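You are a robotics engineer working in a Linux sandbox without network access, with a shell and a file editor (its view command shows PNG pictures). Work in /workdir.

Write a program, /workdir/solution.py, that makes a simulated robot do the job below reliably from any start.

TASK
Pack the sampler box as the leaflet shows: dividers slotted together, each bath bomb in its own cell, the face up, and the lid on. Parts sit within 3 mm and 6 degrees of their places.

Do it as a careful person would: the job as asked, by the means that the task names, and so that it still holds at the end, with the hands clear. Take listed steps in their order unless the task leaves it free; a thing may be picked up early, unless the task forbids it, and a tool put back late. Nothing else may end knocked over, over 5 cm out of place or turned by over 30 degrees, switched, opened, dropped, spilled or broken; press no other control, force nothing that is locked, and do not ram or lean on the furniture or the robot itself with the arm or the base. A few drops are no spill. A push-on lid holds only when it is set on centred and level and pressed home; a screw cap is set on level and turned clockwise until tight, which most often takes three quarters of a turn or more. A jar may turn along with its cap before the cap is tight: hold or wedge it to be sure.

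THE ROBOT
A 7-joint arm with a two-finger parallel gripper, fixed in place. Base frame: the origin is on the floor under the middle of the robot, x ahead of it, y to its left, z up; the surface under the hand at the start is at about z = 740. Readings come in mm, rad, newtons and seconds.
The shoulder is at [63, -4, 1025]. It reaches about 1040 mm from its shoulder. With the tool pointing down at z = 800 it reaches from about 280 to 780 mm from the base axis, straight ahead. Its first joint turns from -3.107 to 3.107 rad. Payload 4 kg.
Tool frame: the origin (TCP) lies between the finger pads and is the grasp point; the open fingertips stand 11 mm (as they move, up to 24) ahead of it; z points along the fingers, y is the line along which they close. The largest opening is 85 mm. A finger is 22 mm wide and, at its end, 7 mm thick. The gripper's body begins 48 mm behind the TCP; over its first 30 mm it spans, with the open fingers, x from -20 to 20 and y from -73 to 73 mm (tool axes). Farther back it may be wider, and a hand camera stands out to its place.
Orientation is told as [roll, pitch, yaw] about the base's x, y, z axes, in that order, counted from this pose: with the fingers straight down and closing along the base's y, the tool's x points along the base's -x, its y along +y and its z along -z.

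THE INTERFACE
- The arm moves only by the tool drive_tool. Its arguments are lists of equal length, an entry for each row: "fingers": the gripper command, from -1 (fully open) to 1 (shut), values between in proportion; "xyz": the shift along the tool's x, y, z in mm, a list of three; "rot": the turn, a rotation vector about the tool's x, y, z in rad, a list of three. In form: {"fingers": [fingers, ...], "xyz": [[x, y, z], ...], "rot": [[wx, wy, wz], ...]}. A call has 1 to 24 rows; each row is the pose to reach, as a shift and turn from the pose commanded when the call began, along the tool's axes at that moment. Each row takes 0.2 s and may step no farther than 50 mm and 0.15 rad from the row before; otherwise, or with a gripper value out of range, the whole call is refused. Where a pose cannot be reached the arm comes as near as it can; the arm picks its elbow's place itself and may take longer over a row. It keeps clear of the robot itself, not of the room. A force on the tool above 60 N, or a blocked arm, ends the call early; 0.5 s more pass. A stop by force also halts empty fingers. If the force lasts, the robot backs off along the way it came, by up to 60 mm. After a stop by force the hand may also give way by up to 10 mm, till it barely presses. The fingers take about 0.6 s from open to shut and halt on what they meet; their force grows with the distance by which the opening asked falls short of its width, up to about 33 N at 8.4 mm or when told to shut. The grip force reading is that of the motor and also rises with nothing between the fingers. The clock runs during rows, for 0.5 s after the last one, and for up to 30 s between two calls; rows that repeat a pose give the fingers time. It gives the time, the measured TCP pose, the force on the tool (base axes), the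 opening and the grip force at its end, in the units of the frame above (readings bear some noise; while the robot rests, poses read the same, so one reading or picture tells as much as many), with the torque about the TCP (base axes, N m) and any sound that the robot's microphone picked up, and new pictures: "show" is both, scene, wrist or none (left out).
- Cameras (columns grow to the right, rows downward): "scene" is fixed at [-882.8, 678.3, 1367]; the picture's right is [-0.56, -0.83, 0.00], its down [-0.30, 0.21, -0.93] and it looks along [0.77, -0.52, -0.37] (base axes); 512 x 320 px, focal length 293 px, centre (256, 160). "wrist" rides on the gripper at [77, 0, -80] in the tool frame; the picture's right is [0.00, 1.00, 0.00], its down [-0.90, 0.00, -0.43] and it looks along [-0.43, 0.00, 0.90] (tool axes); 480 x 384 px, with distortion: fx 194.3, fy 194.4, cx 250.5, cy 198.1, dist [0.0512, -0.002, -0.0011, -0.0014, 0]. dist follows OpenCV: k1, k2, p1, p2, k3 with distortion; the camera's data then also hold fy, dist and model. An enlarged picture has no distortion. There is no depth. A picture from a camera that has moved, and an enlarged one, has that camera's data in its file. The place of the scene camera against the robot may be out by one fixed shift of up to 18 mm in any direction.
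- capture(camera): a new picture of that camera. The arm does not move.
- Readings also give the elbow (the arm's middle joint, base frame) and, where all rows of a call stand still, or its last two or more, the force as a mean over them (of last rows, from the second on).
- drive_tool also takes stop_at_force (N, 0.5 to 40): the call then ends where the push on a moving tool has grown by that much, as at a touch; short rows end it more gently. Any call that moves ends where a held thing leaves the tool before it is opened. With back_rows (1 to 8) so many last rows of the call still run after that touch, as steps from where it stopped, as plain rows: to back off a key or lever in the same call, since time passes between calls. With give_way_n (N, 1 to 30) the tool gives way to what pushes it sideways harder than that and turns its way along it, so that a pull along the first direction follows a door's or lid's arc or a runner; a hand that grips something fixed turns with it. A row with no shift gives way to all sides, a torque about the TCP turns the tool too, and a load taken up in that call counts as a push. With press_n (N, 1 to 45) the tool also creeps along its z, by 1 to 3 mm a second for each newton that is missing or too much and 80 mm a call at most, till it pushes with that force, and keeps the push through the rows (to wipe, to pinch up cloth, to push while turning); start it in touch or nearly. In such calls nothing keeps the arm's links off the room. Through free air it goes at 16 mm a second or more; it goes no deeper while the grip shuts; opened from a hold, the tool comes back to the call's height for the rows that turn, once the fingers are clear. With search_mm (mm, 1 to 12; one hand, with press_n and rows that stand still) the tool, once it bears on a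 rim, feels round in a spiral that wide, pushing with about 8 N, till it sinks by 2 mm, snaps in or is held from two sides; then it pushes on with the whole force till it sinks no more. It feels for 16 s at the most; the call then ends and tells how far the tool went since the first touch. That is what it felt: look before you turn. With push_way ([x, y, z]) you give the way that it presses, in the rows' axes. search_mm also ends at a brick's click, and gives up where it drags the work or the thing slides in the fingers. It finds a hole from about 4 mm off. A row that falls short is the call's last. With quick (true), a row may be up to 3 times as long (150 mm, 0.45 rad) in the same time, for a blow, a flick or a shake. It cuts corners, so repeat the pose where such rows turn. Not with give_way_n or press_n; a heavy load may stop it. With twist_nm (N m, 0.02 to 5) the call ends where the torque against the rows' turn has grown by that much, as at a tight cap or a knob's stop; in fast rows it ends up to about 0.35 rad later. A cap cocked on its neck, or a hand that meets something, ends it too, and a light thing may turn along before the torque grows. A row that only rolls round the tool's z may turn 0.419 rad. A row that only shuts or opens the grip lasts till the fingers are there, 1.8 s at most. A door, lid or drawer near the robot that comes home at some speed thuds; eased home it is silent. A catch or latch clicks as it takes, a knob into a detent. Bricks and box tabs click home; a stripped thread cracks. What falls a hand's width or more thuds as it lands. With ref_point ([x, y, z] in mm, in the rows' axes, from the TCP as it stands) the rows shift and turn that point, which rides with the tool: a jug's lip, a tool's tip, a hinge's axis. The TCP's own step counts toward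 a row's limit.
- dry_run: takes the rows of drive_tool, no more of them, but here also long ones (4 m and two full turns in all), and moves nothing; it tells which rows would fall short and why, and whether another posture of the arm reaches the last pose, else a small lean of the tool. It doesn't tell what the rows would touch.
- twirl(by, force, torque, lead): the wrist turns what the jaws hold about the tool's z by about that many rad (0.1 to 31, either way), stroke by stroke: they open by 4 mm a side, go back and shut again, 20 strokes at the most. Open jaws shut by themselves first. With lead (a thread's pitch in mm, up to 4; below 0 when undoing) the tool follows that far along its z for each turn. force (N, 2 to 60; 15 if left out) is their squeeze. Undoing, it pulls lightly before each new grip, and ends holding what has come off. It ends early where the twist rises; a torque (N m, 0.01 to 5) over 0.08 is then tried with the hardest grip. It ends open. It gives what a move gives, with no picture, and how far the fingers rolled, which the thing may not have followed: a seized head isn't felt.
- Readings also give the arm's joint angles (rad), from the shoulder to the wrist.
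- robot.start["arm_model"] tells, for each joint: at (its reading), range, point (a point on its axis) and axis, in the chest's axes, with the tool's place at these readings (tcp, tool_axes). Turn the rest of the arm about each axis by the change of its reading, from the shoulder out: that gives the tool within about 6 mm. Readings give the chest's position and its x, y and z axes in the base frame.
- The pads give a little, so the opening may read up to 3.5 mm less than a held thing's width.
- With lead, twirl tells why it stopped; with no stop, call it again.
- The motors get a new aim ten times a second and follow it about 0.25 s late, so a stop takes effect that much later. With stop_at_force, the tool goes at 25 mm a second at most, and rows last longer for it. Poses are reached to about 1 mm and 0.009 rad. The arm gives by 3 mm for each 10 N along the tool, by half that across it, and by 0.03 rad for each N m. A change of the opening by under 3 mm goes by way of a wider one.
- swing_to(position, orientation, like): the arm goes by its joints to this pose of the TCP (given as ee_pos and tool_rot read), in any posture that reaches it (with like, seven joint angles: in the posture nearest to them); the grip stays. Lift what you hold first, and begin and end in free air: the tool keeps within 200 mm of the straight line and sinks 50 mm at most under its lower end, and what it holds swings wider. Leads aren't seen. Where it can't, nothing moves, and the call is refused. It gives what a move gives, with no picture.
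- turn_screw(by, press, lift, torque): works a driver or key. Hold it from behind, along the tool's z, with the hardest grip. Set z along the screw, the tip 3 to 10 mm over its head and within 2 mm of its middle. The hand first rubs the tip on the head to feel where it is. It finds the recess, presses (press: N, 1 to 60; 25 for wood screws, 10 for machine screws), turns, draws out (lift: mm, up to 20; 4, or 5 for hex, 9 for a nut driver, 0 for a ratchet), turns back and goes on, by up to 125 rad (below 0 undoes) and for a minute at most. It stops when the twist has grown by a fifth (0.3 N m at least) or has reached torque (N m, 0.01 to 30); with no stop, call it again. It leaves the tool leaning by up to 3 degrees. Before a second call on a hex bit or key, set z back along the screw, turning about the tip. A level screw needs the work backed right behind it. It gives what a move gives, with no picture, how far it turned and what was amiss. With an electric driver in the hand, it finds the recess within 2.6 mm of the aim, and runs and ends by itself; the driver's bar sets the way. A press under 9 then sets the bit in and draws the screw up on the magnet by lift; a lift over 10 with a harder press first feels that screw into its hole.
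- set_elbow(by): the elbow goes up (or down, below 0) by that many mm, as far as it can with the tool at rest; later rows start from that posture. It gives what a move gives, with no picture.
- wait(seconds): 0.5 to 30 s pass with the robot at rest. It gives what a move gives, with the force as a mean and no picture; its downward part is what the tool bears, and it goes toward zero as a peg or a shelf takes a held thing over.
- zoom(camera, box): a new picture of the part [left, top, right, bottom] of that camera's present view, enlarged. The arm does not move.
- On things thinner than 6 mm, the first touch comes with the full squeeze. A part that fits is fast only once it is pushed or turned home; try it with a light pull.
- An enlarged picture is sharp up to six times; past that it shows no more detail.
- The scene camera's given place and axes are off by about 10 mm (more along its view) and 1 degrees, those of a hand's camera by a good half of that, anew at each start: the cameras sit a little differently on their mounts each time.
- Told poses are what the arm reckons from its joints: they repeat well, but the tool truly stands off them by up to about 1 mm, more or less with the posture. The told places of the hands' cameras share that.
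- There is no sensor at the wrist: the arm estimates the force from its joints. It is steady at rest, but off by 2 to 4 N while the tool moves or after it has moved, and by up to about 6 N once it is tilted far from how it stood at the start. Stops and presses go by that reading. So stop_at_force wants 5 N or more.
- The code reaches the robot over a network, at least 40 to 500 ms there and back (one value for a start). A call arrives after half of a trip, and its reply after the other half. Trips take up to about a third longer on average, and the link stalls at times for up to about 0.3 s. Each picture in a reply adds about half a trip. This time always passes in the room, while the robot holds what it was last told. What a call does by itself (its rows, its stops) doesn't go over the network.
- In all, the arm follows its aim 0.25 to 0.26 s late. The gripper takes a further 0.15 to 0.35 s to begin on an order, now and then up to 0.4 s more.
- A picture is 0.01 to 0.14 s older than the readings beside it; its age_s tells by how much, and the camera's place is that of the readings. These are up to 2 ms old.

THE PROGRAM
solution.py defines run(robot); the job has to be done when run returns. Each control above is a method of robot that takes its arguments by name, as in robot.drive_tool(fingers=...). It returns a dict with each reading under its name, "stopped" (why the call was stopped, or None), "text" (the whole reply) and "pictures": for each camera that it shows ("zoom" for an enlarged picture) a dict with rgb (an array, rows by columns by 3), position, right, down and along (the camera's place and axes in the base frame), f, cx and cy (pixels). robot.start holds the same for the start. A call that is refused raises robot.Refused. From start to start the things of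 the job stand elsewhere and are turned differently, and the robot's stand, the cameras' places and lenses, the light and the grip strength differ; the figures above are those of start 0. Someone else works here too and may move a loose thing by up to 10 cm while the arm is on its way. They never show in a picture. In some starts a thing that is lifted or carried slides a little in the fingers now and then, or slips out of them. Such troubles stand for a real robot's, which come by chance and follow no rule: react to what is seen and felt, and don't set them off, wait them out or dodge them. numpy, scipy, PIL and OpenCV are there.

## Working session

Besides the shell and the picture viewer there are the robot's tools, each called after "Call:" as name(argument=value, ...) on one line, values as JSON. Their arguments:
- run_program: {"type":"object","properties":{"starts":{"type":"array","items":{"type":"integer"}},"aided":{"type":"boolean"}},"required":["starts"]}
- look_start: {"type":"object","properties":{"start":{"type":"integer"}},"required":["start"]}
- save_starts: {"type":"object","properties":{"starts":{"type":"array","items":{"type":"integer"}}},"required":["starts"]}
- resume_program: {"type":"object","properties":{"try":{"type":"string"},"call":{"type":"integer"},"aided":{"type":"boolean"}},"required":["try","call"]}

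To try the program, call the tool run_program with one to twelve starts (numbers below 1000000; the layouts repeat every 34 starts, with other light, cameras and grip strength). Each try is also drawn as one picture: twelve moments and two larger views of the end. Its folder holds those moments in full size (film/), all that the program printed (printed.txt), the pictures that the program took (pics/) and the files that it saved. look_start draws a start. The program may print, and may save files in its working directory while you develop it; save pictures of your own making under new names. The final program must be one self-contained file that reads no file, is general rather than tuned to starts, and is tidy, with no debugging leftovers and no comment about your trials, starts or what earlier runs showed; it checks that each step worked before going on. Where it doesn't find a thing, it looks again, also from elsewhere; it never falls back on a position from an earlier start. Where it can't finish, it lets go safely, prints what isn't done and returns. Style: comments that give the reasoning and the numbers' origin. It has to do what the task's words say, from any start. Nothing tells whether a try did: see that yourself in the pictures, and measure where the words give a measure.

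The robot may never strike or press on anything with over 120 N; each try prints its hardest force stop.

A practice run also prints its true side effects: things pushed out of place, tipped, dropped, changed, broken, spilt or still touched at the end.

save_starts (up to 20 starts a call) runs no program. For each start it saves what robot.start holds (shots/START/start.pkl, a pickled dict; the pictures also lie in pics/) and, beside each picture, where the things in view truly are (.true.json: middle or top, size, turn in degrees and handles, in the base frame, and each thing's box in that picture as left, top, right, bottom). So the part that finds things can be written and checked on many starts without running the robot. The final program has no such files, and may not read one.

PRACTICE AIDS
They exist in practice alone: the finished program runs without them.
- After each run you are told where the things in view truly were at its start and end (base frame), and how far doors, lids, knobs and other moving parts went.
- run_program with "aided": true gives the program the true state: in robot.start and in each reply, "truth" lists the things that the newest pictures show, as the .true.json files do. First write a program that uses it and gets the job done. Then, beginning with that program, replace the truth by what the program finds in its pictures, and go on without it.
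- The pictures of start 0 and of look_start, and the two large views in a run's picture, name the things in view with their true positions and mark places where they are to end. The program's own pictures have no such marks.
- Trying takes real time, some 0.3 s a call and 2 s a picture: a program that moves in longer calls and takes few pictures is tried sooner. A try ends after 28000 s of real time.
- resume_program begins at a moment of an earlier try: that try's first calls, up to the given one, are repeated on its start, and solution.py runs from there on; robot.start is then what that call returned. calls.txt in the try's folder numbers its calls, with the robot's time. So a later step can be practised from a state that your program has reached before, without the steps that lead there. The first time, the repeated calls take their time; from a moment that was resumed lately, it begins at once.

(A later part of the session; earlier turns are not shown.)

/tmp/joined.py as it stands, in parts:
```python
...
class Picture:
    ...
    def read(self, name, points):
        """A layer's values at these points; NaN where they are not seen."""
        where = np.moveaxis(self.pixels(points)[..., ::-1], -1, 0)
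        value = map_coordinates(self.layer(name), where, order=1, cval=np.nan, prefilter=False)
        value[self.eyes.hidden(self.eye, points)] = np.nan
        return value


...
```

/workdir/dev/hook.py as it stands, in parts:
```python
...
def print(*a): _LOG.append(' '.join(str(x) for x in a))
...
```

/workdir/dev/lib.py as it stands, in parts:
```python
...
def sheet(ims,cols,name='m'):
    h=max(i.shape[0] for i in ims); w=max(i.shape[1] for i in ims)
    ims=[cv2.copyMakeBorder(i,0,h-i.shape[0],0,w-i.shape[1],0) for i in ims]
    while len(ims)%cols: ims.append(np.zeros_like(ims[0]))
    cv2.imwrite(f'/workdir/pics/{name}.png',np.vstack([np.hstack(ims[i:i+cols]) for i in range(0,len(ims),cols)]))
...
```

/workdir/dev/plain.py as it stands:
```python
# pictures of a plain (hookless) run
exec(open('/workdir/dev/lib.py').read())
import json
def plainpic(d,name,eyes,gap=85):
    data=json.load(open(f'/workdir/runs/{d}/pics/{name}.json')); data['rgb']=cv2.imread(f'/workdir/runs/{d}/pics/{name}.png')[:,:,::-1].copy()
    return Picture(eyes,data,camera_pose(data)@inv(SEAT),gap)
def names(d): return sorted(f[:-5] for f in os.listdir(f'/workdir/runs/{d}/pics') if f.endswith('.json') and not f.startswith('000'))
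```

Call:
run_program(starts=[102,103,106,110,112,113,114,117,119,123,124,135])

```text
start 102: the program ran to its end; ended at 713 s after 391 calls; force stops 0; side effects: none; picture: runs/054_start102/film.png
truly, at the start (base frame, mm): sampler box middle [495.0, 247.0, 763.0], turned -2.0 degrees; card divider middle [584.0, -64.0, 758.0], turned -46.0 degrees; card divider middle [608.0, -41.0, 758.0], turned -46.0 degrees; card divider middle [632.0, -18.0, 758.0], turned -46.0 degrees; card divider middle [655.0, 5.0, 758.0], turned -46.0 degrees; mini bath bomb middle [107.0, 500.0, 758.0], turned -79.0 degrees; mini bath bomb middle [237.0, 346.0, 762.0], turned -17.0 degrees; mini bath bomb middle [359.0, 479.0, 762.0], turned 35.0 degrees; mini bath bomb middle [368.0, 124.0, 758.0], turned 49.0 degrees; mini face bath bomb middle [378.0, 657.0, 751.0], turned -132.0 degrees; mini bath bomb middle [122.0, 312.0, 758.0], turned -73.0 degrees; mini bath bomb middle [322.0, 175.0, 758.0], turned -37.0 degrees; mini bath bomb middle [279.0, 287.0, 762.0], turned -164.0 degrees; mini bath bomb middle [148.0, 409.0, 762.0], turned 75.0 degrees; sampler lid middle [744.0, 90.0, 765.0], turned -46.0 degrees; bath bomb pan middle [296.0, 416.0, 745.0], turned -45.0 degrees
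truly, at the end (base frame, mm): sampler box middle [495.0, 250.0, 763.0], turned -2.0 degrees; sampler lid middle [496.0, 250.0, 789.0], turned -2.0 degrees; bath bomb pan middle [296.0, 416.0, 745.0], turned -45.0 degrees; divider pan middle [690.0, 38.0, 747.0], turned -46.0 degrees; sampler leaflet middle [688.0, 464.0, 873.0], turned -43.0 degrees
green bath bomb: it does not lie as it was seen
The box is packed.

start 103: the program ran to its end; ended at 740 s after 390 calls; force stops 0; side effects: none; picture: runs/054_start103/film.png
truly, at the start (base frame, mm): sampler box middle [548.0, 206.0, 763.0], turned 112.0 degrees; card divider middle [663.0, -66.0, 758.0], turned -45.0 degrees; card divider middle [686.0, -42.0, 758.0], turned -45.0 degrees; card divider middle [709.0, -19.0, 758.0], turned -45.0 degrees; card divider middle [733.0, 4.0, 758.0], turned -45.0 degrees; mini bath bomb middle [472.0, 438.0, 762.0], turned 122.0 degrees; mini bath bomb middle [238.0, 546.0, 758.0], turned -61.0 degrees; mini bath bomb middle [373.0, 402.0, 762.0], turned 54.0 degrees; mini face bath bomb middle [438.0, 515.0, 755.0], turned -17.0 degrees; mini bath bomb middle [407.0, 327.0, 762.0], turned 104.0 degrees; mini bath bomb middle [140.0, 483.0, 758.0], turned 144.0 degrees; mini bath bomb middle [673.0, 309.0, 758.0], turned -153.0 degrees; sampler lid middle [820.0, 91.0, 765.0], turned -45.0 degrees; bath bomb pan middle [367.0, 416.0, 745.0], turned -45.0 degrees; red air hose middle [276.0, 701.0, 751.0]
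truly, at the end (base frame, mm): sampler box middle [542.0, 208.0, 763.0], turned 111.0 degrees; sampler lid middle [543.0, 208.0, 789.0], turned 21.0 degrees; divider pan middle [766.0, 38.0, 747.0], turned -45.0 degrees; bath bomb pan middle [367.0, 416.0, 745.0], turned -45.0 degrees; sampler leaflet middle [785.0, 454.0, 873.0], turned -46.0 degrees
blue bath bomb: it does not lie as it was seen
purple bath bomb: it slid in the fingers
The box is packed.

start 106: the program ran to its end; ended at 912 s after 439 calls; force stops 0; side effects: none; picture: runs/054_start106/film.png
truly, at the start (base frame, mm): sampler box middle [665.0, 374.0, 763.0], turned -121.0 degrees; card divider middle [698.0, 29.0, 758.0], turned -42.0 degrees; card divider middle [720.0, 53.0, 758.0], turned -42.0 degrees; card divider middle [742.0, 78.0, 758.0], turned -42.0 degrees; card divider middle [764.0, 102.0, 758.0], turned -42.0 degrees; mini bath bomb middle [578.0, 163.0, 758.0], turned 129.0 degrees; mini bath bomb middle [376.0, 310.0, 758.0], turned -86.0 degrees; mini bath bomb middle [518.0, 724.0, 758.0], turned -154.0 degrees; mini bath bomb middle [184.0, 548.0, 758.0], turned 26.0 degrees; mini face bath bomb middle [487.0, 571.0, 755.0], turned -161.0 degrees; mini bath bomb middle [431.0, 531.0, 762.0], turned 120.0 degrees; mini bath bomb middle [411.0, 405.0, 762.0], turned 107.0 degrees; mini bath bomb middle [460.0, 324.0, 758.0], turned -141.0 degrees; mini bath bomb middle [500.0, 256.0, 758.0], turned -44.0 degrees; sampler lid middle [847.0, 194.0, 765.0], turned -42.0 degrees; bath bomb pan middle [402.0, 523.0, 745.0], turned -45.0 degrees
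truly, at the end (base frame, mm): sampler box middle [649.0, 364.0, 763.0], turned -119.0 degrees; card divider middle [625.0, 378.0, 758.0], turned 61.0 degrees; card divider middle [674.0, 349.0, 758.0], turned 61.0 degrees; card divider middle [663.0, 389.0, 758.0], turned -31.0 degrees; card divider middle [635.0, 339.0, 758.0], turned -31.0 degrees; mini bath bomb middle [726.0, 385.0, 762.0], turned 146.0 degrees; mini bath bomb middle [699.0, 336.0, 762.0], turned -115.0 degrees; mini bath bomb middle [535.0, 739.0, 758.0], turned -179.0 degrees; mini bath bomb middle [622.0, 313.0, 762.0], turned 15.0 degrees; mini face bath bomb middle [649.0, 364.0, 755.0], turned 1.0 degrees; mini bath bomb middle [676.0, 414.0, 762.0], turned 121.0 degrees; mini bath bomb middle [627.0, 440.0, 762.0], turned -176.0 degrees; mini bath bomb middle [599.0, 390.0, 762.0], turned 145.0 degrees; mini bath bomb middle [572.0, 341.0, 762.0], turned -58.0 degrees; sampler lid middle [845.0, 192.0, 765.0], turned -42.0 degrees; divider pan middle [794.0, 136.0, 747.0], turned -42.0 degrees
green bath bomb: it slipped out of the fingers
green bath bomb: it slid in the fingers
green bath bomb: it slipped out of the fingers
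green bath bomb: the hand finds no room for it
green bath bomb: the hand finds no room for it
green bath bomb: the hand finds no room for it
green bath bomb: the hand finds no room for it
green bath bomb: the hand finds no room for it
green bath bomb: the hand finds no room for it
green bath bomb: the hand finds no room for it
green bath bomb: the hand finds no room for it
green bath bomb: the hand finds no room for it
Not done: green bath bomb, lid

start 110: the program ran to its end; ended at 924 s after 451 calls; force stops 0; side effects: none; picture: runs/054_start110/film.png
truly, at the start (base frame, mm): sampler box middle [532.0, 376.0, 763.0], turned -37.0 degrees; card divider middle [617.0, 85.0, 758.0], turned -47.0 degrees; card divider middle [641.0, 108.0, 758.0], turned -47.0 degrees; card divider middle [665.0, 131.0, 758.0], turned -47.0 degrees; mini bath bomb middle [368.0, 278.0, 758.0], turned -125.0 degrees; mini bath bomb middle [236.0, 583.0, 762.0], turned 36.0 degrees; mini bath bomb middle [147.0, 681.0, 758.0], turned 79.0 degrees; mini bath bomb middle [319.0, 500.0, 762.0], turned -144.0 degrees; mini face bath bomb middle [351.0, 642.0, 755.0], turned -131.0 degrees; mini bath bomb middle [383.0, 762.0, 758.0], turned 118.0 degrees; mini bath bomb middle [282.0, 668.0, 762.0], turned -153.0 degrees; mini bath bomb middle [414.0, 565.0, 762.0], turned -125.0 degrees; mini bath bomb middle [481.0, 535.0, 758.0], turned -115.0 degrees; sampler lid middle [754.0, 215.0, 765.0], turned -47.0 degrees; bath bomb pan middle [296.0, 558.0, 745.0], turned -45.0 degrees
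truly, at the end (base frame, mm): sampler box middle [534.0, 378.0, 763.0], turned -36.0 degrees; sampler lid middle [534.0, 378.0, 789.0], turned -36.0 degrees; bath bomb pan middle [296.0, 558.0, 745.0], turned -45.0 degrees; sampler leaflet middle [658.0, 649.0, 873.0], turned -59.0 degrees; divider pan middle [700.0, 164.0, 747.0], turned -47.0 degrees
purple bath bomb: it slipped out of the fingers
lid: it does not lie as it was seen
The box is packed.

start 112: the program ran to its end; ended at 629 s after 325 calls; force stops 0; side effects: none; picture: runs/054_start112/film.png
truly, at the start (base frame, mm): sampler box middle [651.0, 360.0, 763.0], turned 70.0 degrees; card divider middle [697.0, 30.0, 758.0], turned -45.0 degrees; card divider middle [720.0, 53.0, 758.0], turned -45.0 degrees; card divider middle [743.0, 77.0, 758.0], turned -45.0 degrees; card divider middle [767.0, 100.0, 758.0], turned -45.0 degrees; mini bath bomb middle [422.0, 424.0, 762.0], turned -47.0 degrees; mini bath bomb middle [354.0, 567.0, 762.0], turned 154.0 degrees; mini bath bomb middle [542.0, 515.0, 762.0], turned 60.0 degrees; mini bath bomb middle [474.0, 290.0, 758.0], turned 78.0 degrees; mini face bath bomb middle [416.0, 736.0, 751.0], turned -37.0 degrees; mini bath bomb middle [152.0, 532.0, 758.0], turned 93.0 degrees; mini bath bomb middle [326.0, 418.0, 762.0], turned -133.0 degrees; mini bath bomb middle [458.0, 493.0, 762.0], turned -68.0 degrees; mini bath bomb middle [241.0, 622.0, 758.0], turned 52.0 degrees; sampler lid middle [853.0, 187.0, 765.0], turned -45.0 degrees
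truly, at the end (base frame, mm): sampler box middle [650.0, 359.0, 763.0], turned 71.0 degrees; sampler lid middle [651.0, 360.0, 789.0], turned -19.0 degrees; bath bomb pan middle [402.0, 522.0, 745.0], turned -45.0 degrees; divider pan middle [800.0, 134.0, 747.0], turned -45.0 degrees; sampler leaflet middle [856.0, 524.0, 873.0], turned -37.0 degrees
blue bath bomb: it slid in the fingers
The box is packed.

start 113: the program ran to its end; ended at 888 s after 630 calls; force stops 0; side effects: none; picture: runs/054_start113/film.png
truly, at the start (base frame, mm): sampler box middle [575.0, 413.0, 763.0], turned 58.0 degrees; card divider middle [663.0, 76.0, 758.0], turned -45.0 degrees; card divider middle [686.0, 99.0, 758.0], turned -45.0 degrees; card divider middle [709.0, 122.0, 758.0], turned -45.0 degrees; card divider middle [733.0, 146.0, 758.0], turned -45.0 degrees; mini bath bomb middle [398.0, 620.0, 762.0], turned 119.0 degrees; mini bath bomb middle [354.0, 532.0, 762.0], turned -95.0 degrees; mini bath bomb middle [438.0, 774.0, 758.0], turned -172.0 degrees; mini bath bomb middle [426.0, 347.0, 758.0], turned 7.0 degrees; mini face bath bomb middle [219.0, 678.0, 751.0], turned 63.0 degrees; mini bath bomb middle [500.0, 696.0, 758.0], turned 139.0 degrees; mini bath bomb middle [435.0, 253.0, 758.0], turned -86.0 degrees; mini bath bomb middle [386.0, 460.0, 762.0], turned 113.0 degrees; mini bath bomb middle [333.0, 659.0, 762.0], turned -150.0 degrees; sampler lid middle [820.0, 233.0, 765.0], turned -45.0 degrees; bath bomb pan middle [360.0, 554.0, 745.0], turned -46.0 degrees
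truly, at the end (base frame, mm): sampler box middle [576.0, 413.0, 763.0], turned 58.0 degrees; card divider middle [552.0, 428.0, 758.0], turned 58.0 degrees; card divider middle [694.0, 107.0, 755.0], turned -45.0 degrees; card divider middle [708.0, 121.0, 758.0], turned -45.0 degrees; card divider middle [732.0, 145.0, 758.0], turned -45.0 degrees; mini bath bomb middle [398.0, 620.0, 762.0], turned 119.0 degrees; mini bath bomb middle [354.0, 532.0, 762.0], turned -95.0 degrees; mini bath bomb middle [438.0, 774.0, 758.0], turned -172.0 degrees; mini bath bomb middle [426.0, 347.0, 758.0], turned 7.0 degrees; mini face bath bomb middle [219.0, 678.0, 751.0], turned 63.0 degrees; mini bath bomb middle [500.0, 696.0, 758.0], turned 139.0 degrees; mini bath bomb middle [435.0, 253.0, 758.0], turned -86.0 degrees; mini bath bomb middle [386.0, 460.0, 762.0], turned 113.0 degrees; mini bath bomb middle [333.0, 659.0, 762.0], turned -150.0 degrees; sampler lid middle [819.0, 232.0, 765.0], turned -45.0 degrees; divider pan middle [766.0, 179.0, 747.0], turned -45.0 degrees
teal divider: it slipped out of the fingers
teal divider: it was not found
teal divider: it was not found
teal divider: it was not found
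teal divider: it was not found
teal divider: it was not found
teal divider: it was not found
teal divider: it was not found
teal divider: it was not found
teal divider: it was not found
teal divider: it was not found
teal divider: it was not found
Not done: teal divider, gold divider, gold divider, pink bath bomb, blue bath bomb, green bath bomb, purple bath bomb, face bath bomb, purple bath bomb, green bath bomb, blue bath bomb, pink bath bomb, lid

start 114: the program ran to its end; ended at 730 s after 358 calls; force stops 0; side effects: none; picture: runs/054_start114/film.png
truly, at the start (base frame, mm): sampler box middle [540.0, 403.0, 763.0], turned 75.0 degrees; card divider middle [614.0, 43.0, 758.0], turned -46.0 degrees; card divider middle [637.0, 66.0, 758.0], turned -46.0 degrees; card divider middle [661.0, 89.0, 758.0], turned -46.0 degrees; card divider middle [685.0, 112.0, 758.0], turned -46.0 degrees; mini bath bomb middle [293.0, 573.0, 762.0], turned -131.0 degrees; mini bath bomb middle [119.0, 664.0, 758.0], turned 159.0 degrees; mini bath bomb middle [101.0, 524.0, 758.0], turned 83.0 degrees; mini bath bomb middle [353.0, 344.0, 758.0], turned -59.0 degrees; mini face bath bomb middle [410.0, 769.0, 751.0], turned -102.0 degrees; mini bath bomb middle [188.0, 401.0, 758.0], turned 168.0 degrees; mini bath bomb middle [266.0, 470.0, 762.0], turned -165.0 degrees; mini bath bomb middle [213.0, 595.0, 762.0], turned -80.0 degrees; mini bath bomb middle [469.0, 229.0, 758.0], turned 84.0 degrees; sampler lid middle [774.0, 197.0, 765.0], turned -46.0 degrees; divider pan middle [720.0, 145.0, 747.0], turned -46.0 degrees
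truly, at the end (base frame, mm): sampler box middle [533.0, 404.0, 763.0], turned 74.0 degrees; sampler lid middle [534.0, 405.0, 789.0], turned -16.0 degrees; bath bomb pan middle [296.0, 558.0, 745.0], turned -45.0 degrees; sampler leaflet middle [758.0, 531.0, 873.0], turned -41.0 degrees; divider pan middle [719.0, 144.0, 747.0], turned -46.0 degrees
blue bath bomb: it does not lie as it was seen
The box is packed.

start 117: the program ran to its end; ended at 608 s after 346 calls; force stops 0; side effects: none; picture: runs/054_start117/film.png
truly, at the start (base frame, mm): sampler box middle [548.0, 265.0, 763.0], turned 45.0 degrees; card divider middle [679.0, -92.0, 758.0], turned -42.0 degrees; card divider middle [701.0, -67.0, 758.0], turned -42.0 degrees; card divider middle [723.0, -42.0, 758.0], turned -42.0 degrees; card divider middle [745.0, -18.0, 758.0], turned -42.0 degrees; mini bath bomb middle [432.0, 138.0, 758.0], turned -41.0 degrees; mini bath bomb middle [364.0, 431.0, 762.0], turned 6.0 degrees; mini bath bomb middle [392.0, 193.0, 758.0], turned -29.0 degrees; mini face bath bomb middle [494.0, 622.0, 751.0], turned 22.0 degrees; mini bath bomb middle [392.0, 529.0, 762.0], turned -110.0 degrees; mini bath bomb middle [486.0, 411.0, 762.0], turned 120.0 degrees; sampler lid middle [826.0, 74.0, 765.0], turned -42.0 degrees; bath bomb pan middle [367.0, 416.0, 745.0], turned -45.0 degrees; sampler leaflet middle [762.0, 469.0, 873.0], turned -49.0 degrees
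truly, at the end (base frame, mm): sampler box middle [555.0, 266.0, 763.0], turned 45.0 degrees; sampler lid middle [556.0, 267.0, 789.0], turned -45.0 degrees; bath bomb pan middle [367.0, 416.0, 745.0], turned -45.0 degrees; sampler leaflet middle [762.0, 469.0, 873.0], turned -49.0 degrees; divider pan middle [777.0, 19.0, 747.0], turned -42.0 degrees
The box is packed.

start 119: the program ran to its end; ended at 708 s after 339 calls; force stops 0; side effects: none; picture: runs/054_start119/film.png
truly, at the start (base frame, mm): sampler box middle [598.0, 407.0, 763.0], turned -52.0 degrees; card divider middle [678.0, 117.0, 758.0], turned -47.0 degrees; card divider middle [702.0, 140.0, 758.0], turned -47.0 degrees; card divider middle [726.0, 163.0, 758.0], turned -47.0 degrees; card divider middle [750.0, 185.0, 758.0], turned -47.0 degrees; mini bath bomb middle [421.0, 367.0, 758.0], turned -99.0 degrees; mini bath bomb middle [325.0, 492.0, 762.0], turned -98.0 degrees; mini bath bomb middle [450.0, 466.0, 758.0], turned 41.0 degrees; mini bath bomb middle [271.0, 773.0, 758.0], turned -59.0 degrees; mini face bath bomb middle [368.0, 407.0, 751.0], turned -55.0 degrees; mini bath bomb middle [500.0, 822.0, 758.0], turned 74.0 degrees; mini bath bomb middle [549.0, 242.0, 758.0], turned -34.0 degrees; mini bath bomb middle [380.0, 599.0, 762.0], turned -39.0 degrees; mini bath bomb middle [198.0, 737.0, 758.0], turned 121.0 degrees; sampler lid middle [839.0, 270.0, 765.0], turned -47.0 degrees
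truly, at the end (base frame, mm): sampler box middle [597.0, 417.0, 763.0], turned -51.0 degrees; sampler lid middle [597.0, 418.0, 789.0], turned -51.0 degrees; divider pan middle [786.0, 220.0, 747.0], turned -47.0 degrees; sampler leaflet middle [732.0, 676.0, 873.0], turned -41.0 degrees; bath bomb pan middle [367.0, 629.0, 745.0], turned -45.0 degrees
The box is packed.

start 123: the program ran to its end; ended at 676 s after 339 calls; force stops 0; side effects: none; picture: runs/054_start123/film.png
truly, at the start (base frame, mm): sampler box middle [623.0, 267.0, 763.0], turned -130.0 degrees; card divider middle [667.0, -81.0, 758.0], turned -45.0 degrees; card divider middle [691.0, -58.0, 758.0], turned -45.0 degrees; card divider middle [714.0, -34.0, 758.0], turned -45.0 degrees; card divider middle [737.0, -11.0, 758.0], turned -45.0 degrees; mini bath bomb middle [456.0, 119.0, 758.0], turned -79.0 degrees; mini bath bomb middle [182.0, 363.0, 758.0], turned -70.0 degrees; mini bath bomb middle [233.0, 579.0, 758.0], turned 152.0 degrees; mini bath bomb middle [474.0, 561.0, 758.0], turned 31.0 degrees; mini face bath bomb middle [406.0, 640.0, 751.0], turned -69.0 degrees; mini bath bomb middle [404.0, 177.0, 758.0], turned -103.0 degrees; mini bath bomb middle [148.0, 449.0, 758.0], turned -163.0 degrees; mini bath bomb middle [441.0, 466.0, 762.0], turned 86.0 degrees; mini bath bomb middle [330.0, 511.0, 762.0], turned -108.0 degrees; sampler lid middle [823.0, 77.0, 765.0], turned -45.0 degrees; bath bomb pan middle [367.0, 416.0, 745.0], turned -45.0 degrees
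truly, at the end (base frame, mm): sampler box middle [627.0, 267.0, 763.0], turned -129.0 degrees; sampler lid middle [627.0, 267.0, 789.0], turned -39.0 degrees; sampler leaflet middle [776.0, 452.0, 873.0], turned -44.0 degrees; bath bomb pan middle [367.0, 416.0, 745.0], turned -45.0 degrees; divider pan middle [771.0, 25.0, 747.0], turned -45.0 degrees
purple bath bomb: it slid in the fingers
The box is packed.

start 124: the program ran to its end; ended at 753 s after 416 calls; force stops 0; side effects: none; picture: runs/054_start124/film.png
truly, at the start (base frame, mm): sampler box middle [520.0, 307.0, 763.0], turned 101.0 degrees; card divider middle [592.0, 5.0, 758.0], turned -45.0 degrees; card divider middle [615.0, 28.0, 758.0], turned -45.0 degrees; card divider middle [639.0, 52.0, 758.0], turned -45.0 degrees; card divider middle [662.0, 75.0, 758.0], turned -45.0 degrees; mini bath bomb middle [457.0, 114.0, 758.0], turned 30.0 degrees; mini bath bomb middle [80.0, 604.0, 758.0], turned -16.0 degrees; mini bath bomb middle [177.0, 478.0, 762.0], turned -72.0 degrees; mini bath bomb middle [426.0, 667.0, 758.0], turned -53.0 degrees; mini face bath bomb middle [79.0, 504.0, 751.0], turned -144.0 degrees; mini bath bomb middle [201.0, 619.0, 758.0], turned 115.0 degrees; mini bath bomb middle [306.0, 270.0, 758.0], turned 174.0 degrees; mini bath bomb middle [297.0, 590.0, 762.0], turned 2.0 degrees; mini bath bomb middle [428.0, 535.0, 762.0], turned 14.0 degrees; sampler lid middle [749.0, 162.0, 765.0], turned -45.0 degrees; bath bomb pan middle [296.0, 487.0, 745.0], turned -45.0 degrees
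truly, at the end (base frame, mm): sampler box middle [513.0, 309.0, 763.0], turned 100.0 degrees; sampler lid middle [514.0, 310.0, 789.0], turned 10.0 degrees; divider pan middle [695.0, 108.0, 747.0], turned -45.0 degrees; bath bomb pan middle [296.0, 487.0, 745.0], turned -45.0 degrees; sampler leaflet middle [686.0, 537.0, 873.0], turned -44.0 degrees
blue bath bomb: it slipped out of the fingers
The box is packed.

start 135: the program ran to its end; ended at 640 s after 335 calls; force stops 0; side effects: none; picture: runs/054_start135/film.png
truly, at the start (base frame, mm): sampler box middle [649.0, 308.0, 763.0], turned 131.0 degrees; card divider middle [733.0, 5.0, 758.0], turned -45.0 degrees; card divider middle [757.0, 28.0, 758.0], turned -45.0 degrees; card divider middle [780.0, 52.0, 758.0], turned -45.0 degrees; card divider middle [803.0, 75.0, 758.0], turned -45.0 degrees; mini bath bomb middle [432.0, 376.0, 762.0], turned -22.0 degrees; mini bath bomb middle [487.0, 510.0, 762.0], turned -122.0 degrees; mini bath bomb middle [526.0, 678.0, 758.0], turned -23.0 degrees; mini bath bomb middle [554.0, 199.0, 758.0], turned -58.0 degrees; mini face bath bomb middle [339.0, 611.0, 751.0], turned -151.0 degrees; mini bath bomb middle [549.0, 613.0, 758.0], turned -131.0 degrees; mini bath bomb middle [274.0, 555.0, 758.0], turned -141.0 degrees; mini bath bomb middle [377.0, 466.0, 762.0], turned 0.0 degrees; mini bath bomb middle [494.0, 268.0, 758.0], turned -125.0 degrees; sampler lid middle [890.0, 162.0, 765.0], turned -45.0 degrees
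truly, at the end (base frame, mm): sampler box middle [644.0, 305.0, 763.0], turned 131.0 degrees; sampler lid middle [644.0, 305.0, 789.0], turned -50.0 degrees; bath bomb pan middle [440.0, 470.0, 745.0], turned -46.0 degrees; sampler leaflet middle [815.0, 547.0, 873.0], turned -45.0 degrees; divider pan middle [837.0, 109.0, 747.0], turned -45.0 degrees
The box is packed.
```

```bash
cd /workdir; cat > /tmp/t14.py <<'E'
exec(open('/workdir/dev/plain.py').read())
def pic(d,n): return cv2.imread(f'/workdir/runs/{d}/pics/{n}.png')
for d in ('054_start106','054_start113'):
    N=sorted(names(d),key=lambda n:int(n.split('_')[0])); print(d,N[-30:] if '106' in d else N[:45])
E
python3 /tmp/t14.py; sed -n 20,75p runs/054_start113/calls.txt | awk '{printf "%s:%s:%s ",$1,$2,substr($4,1,3)}'
```

```text
054_start106 ['414_zoom', '415_zoom', '418_zoom', '422_zoom', '423_zoom', '426_zoom', '430_zoom', '431_zoom', '435_zoom', '440_wrist', '442_wrist', '444_wrist', '446_wrist', '448_wrist', '450_zoom', '452_zoom', '453_zoom', '457_zoom', '461_zoom', '462_zoom', '465_zoom', '469_zoom', '470_zoom', '473_zoom', '479_wrist', '481_wrist', '483_wrist', '485_wrist', '487_wrist', '490_zoom']
054_start113 ['005_wrist', '007_wrist', '010_wrist', '012_wrist', '014_wrist', '018_zoom', '021_zoom', '024_zoom', '027_zoom', '030_zoom', '035_zoom', '037_zoom', '042_zoom', '045_zoom', '051_wrist', '063_zoom', '064_zoom', '067_zoom', '069_zoom', '076_wrist', '079_zoom', '081_wrist', '083_zoom', '085_wrist', '088_zoom', '090_wrist', '092_zoom', '094_wrist', '098_wrist', '100_wrist', '102_wrist', '105_wrist', '107_wrist', '110_zoom', '112_zoom', '114_wrist', '117_zoom', '119_wrist', '121_zoom', '123_wrist', '125_zoom', '128_wrist', '131_zoom', '133_wrist', '135_zoom']
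20:38.9:zoo 21:42.5:dri 22:42.6:zoo 23:45.8:dri 24:47.4:set 25:47.5:zoo 26:51.9:dri 27:53.7:set 28:53.8:zoo 29:57.2:dri 30:57.3:zoo 31:67.3:dri 32:69.3:dri 33:71.0:set 34:71.2:zoo 35:73.7:dri 36:73.8:zoo 37:76.3:dri 38:78.1:dri 39:79.9:dri 40:83.9:dri 41:84.0:cap 42:85.7:dri 43:89.9:dri 44:92.1:dri 45:93.9:dri 46:95.7:dri 47:99.1:dri 48:100.5:dri 49:102.6:dri 50:102.7:zoo 51:102.9:zoo 52:107.4:dri 53:107.5:zoo 54:109.8:dri 55:109.9:zoo 56:112.6:dri 57:114.6:dri 58:116.4:dri 59:117.4:dri 60:119.4:dri 61:119.5:cap 62:121.5:dri 63:121.6:zoo 64:123.6:dri 65:123.7:cap 66:125.7:dri 67:125.8:zoo 68:127.8:dri 69:127.9:cap 70:129.9:dri 71:130.0:zoo 72:132.0:dri 73:132.1:cap 74:134.1:dri 75:134.2:zoo 
```

View /workdir/runs/054_start106/film.png

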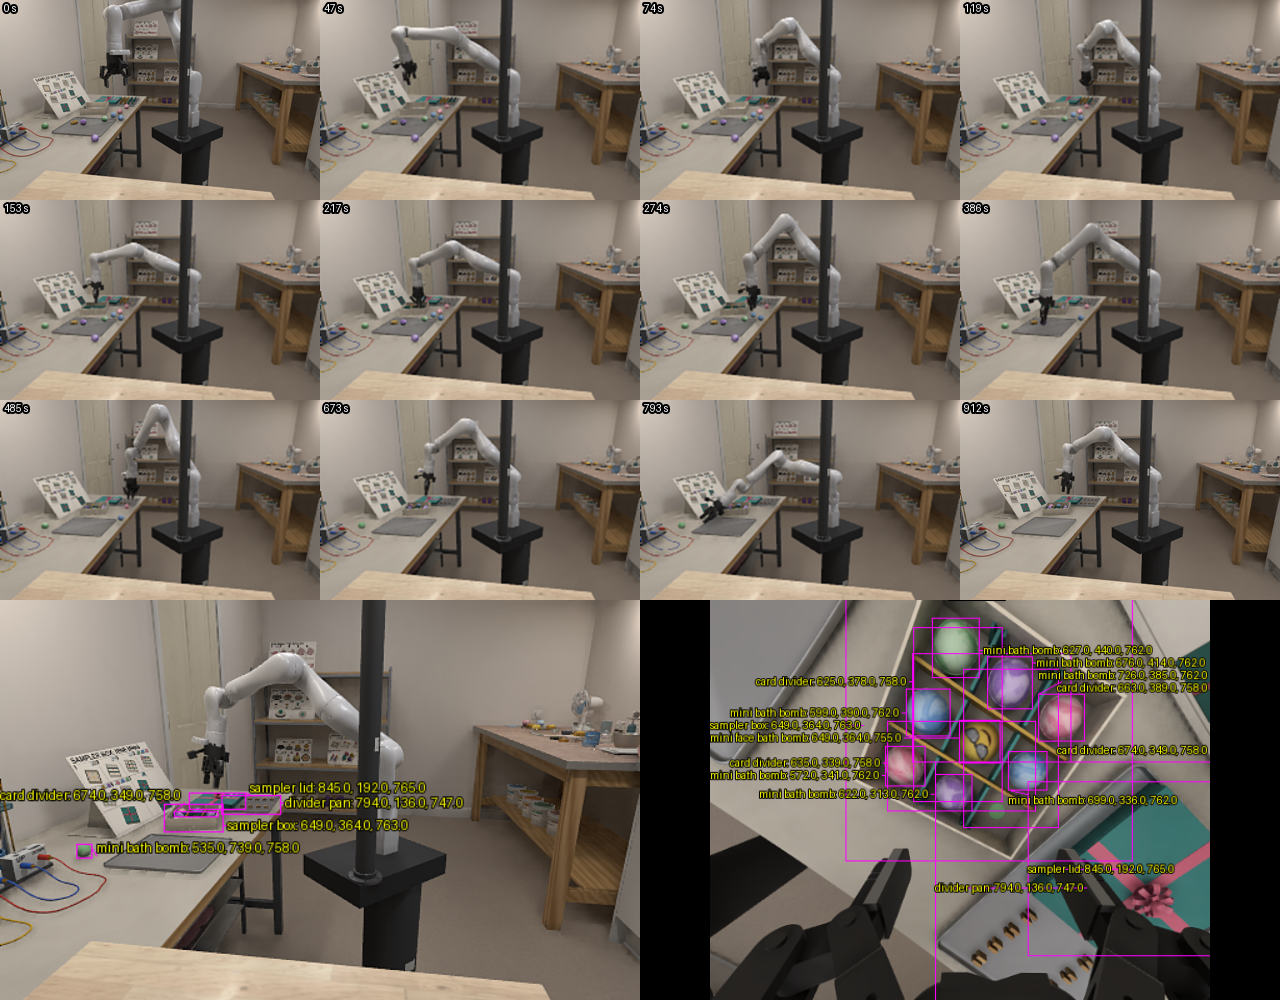

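```bash
cd /workdir; cat > /tmp/t15.py <<'E'
exec(open('/workdir/dev/plain.py').read())
def pic(d,n):
    im=cv2.imread(f'/workdir/runs/{d}/pics/{n}.png'); im=cv2.resize(im,(480,384)); cv2.putText(im,d[-3:]+' '+n,(4,16),0,.55,(0,0,255),2); return im
a='054_start106'; b='054_start113'
N=sorted(names(a),key=lambda n:int(n.split('_')[0])); print(N[-62:])
sheet([pic(a,n) for n in ('469_zoom','470_zoom','473_zoom')]+[pic(b,n) for n in ('067_zoom','069_zoom','076_wrist','079_zoom','081_wrist','083_zoom')],3)
E
python3 /tmp/t15.py
```

```text
['308_wrist', '316_zoom', '317_zoom', '318_zoom', '320_zoom', '321_zoom', '323_zoom', '332_wrist', '334_zoom', '335_zoom', '337_zoom', '349_zoom', '350_zoom', '352_zoom', '358_wrist', '360_zoom', '361_zoom', '365_zoom', '370_zoom', '379_zoom', '381_zoom', '382_zoom', '385_zoom', '390_zoom', '391_zoom', '395_zoom', '401_wrist', '403_wrist', '405_wrist', '407_wrist', '409_wrist', '411_zoom', '414_zoom', '415_zoom', '418_zoom', '422_zoom', '423_zoom', '426_zoom', '430_zoom', '431_zoom', '435_zoom', '440_wrist', '442_wrist', '444_wrist', '446_wrist', '448_wrist', '450_zoom', '452_zoom', '453_zoom', '457_zoom', '461_zoom', '462_zoom', '465_zoom', '469_zoom', '470_zoom', '473_zoom', '479_wrist', '481_wrist', '483_wrist', '485_wrist', '487_wrist', '490_zoom']
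```

View /workdir/pics/m.png

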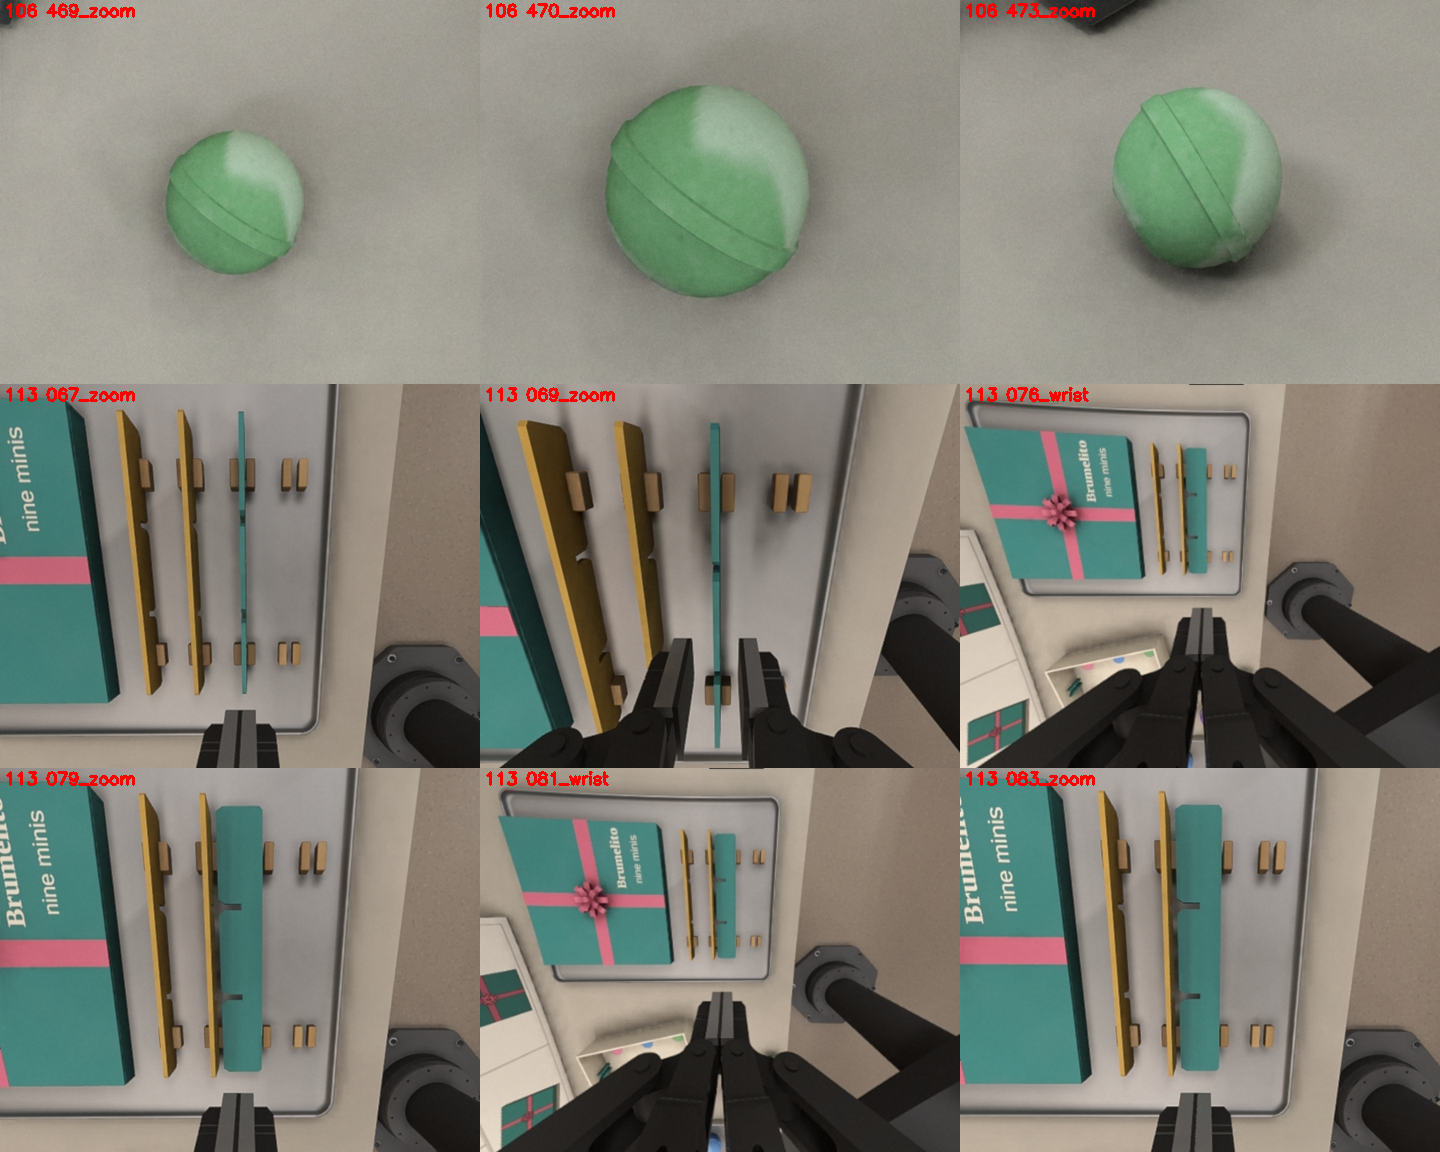

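```bash
cd /workdir; python3 - <<'E'
import glob,re,collections,os
C=collections.Counter(); seen={}
for f in sorted(glob.glob('runs/*/printed.txt')):
    d=f.split('/')[1]; r=int(d[:3]); s=int(d.split('start')[1])
    if r<20 or r in (44,45,46,47,50,51,52,53): continue
    t=open(f).read()
    ev=re.findall(r'^([a-z ]+): it slipped',t,re.M)
    if 'packed' in t or 'Not done' in t: seen[d]=ev
print(len(seen)); 
for d,ev in seen.items():
    for e in ev: C[e]+=1
print(C); print({d:ev for d,ev in seen.items() if any('bath' not in e or 'face' in e for e in ev)})
print(sum(bool(e) for e in seen.values()))
E
grep -l "does not go in\|too high\|not seen in the fingers" runs/0[345]*/printed.txt | wc -l; sed -n 54,62p runs/054_start113/calls.txt; cat dev/mk.sh; cat dev/x11.py; ls dev
```

```text
102
Counter({'blue bath bomb': 14, 'green bath bomb': 14, 'purple bath bomb': 11, 'pink bath bomb': 5, 'gold divider': 3, 'lid': 2, 'face bath bomb': 1, 'teal divider': 1})
{'035_start10': ['lid'], '037_start31': ['gold divider', 'gold divider'], '043_start44': ['lid'], '043_start55': ['face bath bomb'], '048_start68': ['gold divider', 'pink bath bomb', 'blue bath bomb'], '054_start113': ['teal divider']}
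35
9
54 109.8 s drive_tool
55 109.9 s zoom
56 112.6 s drive_tool
57 114.6 s drive_tool
58 116.4 s drive_tool
59 117.4 s drive_tool
60 119.4 s drive_tool
61 119.5 s capture
62 121.5 s drive_tool
#!/bin/bash
# usage: mk.sh [extra python] [experiment file] -> solution.py with the dev hook
cd /workdir; cat src/[a-e]_*.py dev/hook.py $2 > solution.py; [ -n "$1" ] && echo "$1" >> solution.py; python3 -m py_compile solution.py && wc -l solution.py

# stress test: every round bath bomb is dropped once over or near the box
_put=Packer.put; _dropped=set(); _rng=np.random.default_rng()
def _drop(s,spot):
    if spot.kind in ROUND.values() and spot not in _dropped:
        _dropped.add(spot); arm=s.arm
        goal=s.aim(spot); far=_rng.random()<.25
        mid=apply(s.box.pose,np.r_[_rng.uniform(-75,75,2),0]) if far else apply(s.box.pose,spot.place+np.r_[_rng.uniform(-25,25,2),0])
        way=unit((mid-arm.pose[:3,3])*[1,1,0])
        goal=shifted(goal,(mid-(goal@s.held.pose)[:3,3])*[1,1,0]+(s.table+TRAVEL-(goal@s.held.pose)[2,3])*UP)
        s.travel(shifted(goal,-30*way))
        steps=inv(arm.pose)@np.array([shifted(arm.pose,way*d) for d in (10,20,30,40,50,60)])
        arm.reply=arm.robot.drive_tool(fingers=[1-46/42.5]*6,xyz=steps[:,:3,3].tolist(),rot=[[0,0,0]]*6)
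        s.way_back=None; arm.grip(27)
        print('DROPPED',spot.kind.name,np.round(spot.place[:2]/CELL),'at',apply(inv(s.box.pose),mid)[:2].round(),'[%d]'%_R.n)
        raise Mishap('it slipped out of the fingers')
    return _put(s,spot)
Packer.put=_drop
def _finish(s):
    skipped=[]
    while s.next_spot():
        spot=s.next_spot()
        if spot.kind is LID: s.look_over_contents(); break
        if not s.attempt(spot.kind.name,s.pack,spot):
            print('GAVE UP',spot.kind.name); s.packed.append(spot); s.errors[spot]=9; skipped.append(spot)
            if s.held or len(skipped)>1 or spot.kind.drops is None: break
    builtins.print('packed',len(s.packed),'gave up',len(skipped),'troubles',dict(Counter(l.split(': ')[1][:22] for l in _LOG if 'bomb: ' in l)))
Packer.finish=_finish
after.py
arm0.py
base.py
belt.pkl
belt.py
belt2.py
belt3.py
cal0.py
cal1.py
cp.py
dr.py
fin.py
grips.py
hook.py
leaf0.py
leaf1.py
lib.py
lp.py
ls.py
marb.pkl
marb.py
mc.py
mk.sh
mont.py
mp.py
nst.py
offline.py
plain.py
pm.py
probe.py
s.sh
slips.py
sv.py
t0.py
t1.py
t2.py
tc.py
x1.py
x10.py
x11.py
x12.py
x2.py
x3.py
x4.py
x5.py
x6.py
x7.py
x8.py
x9.py
```

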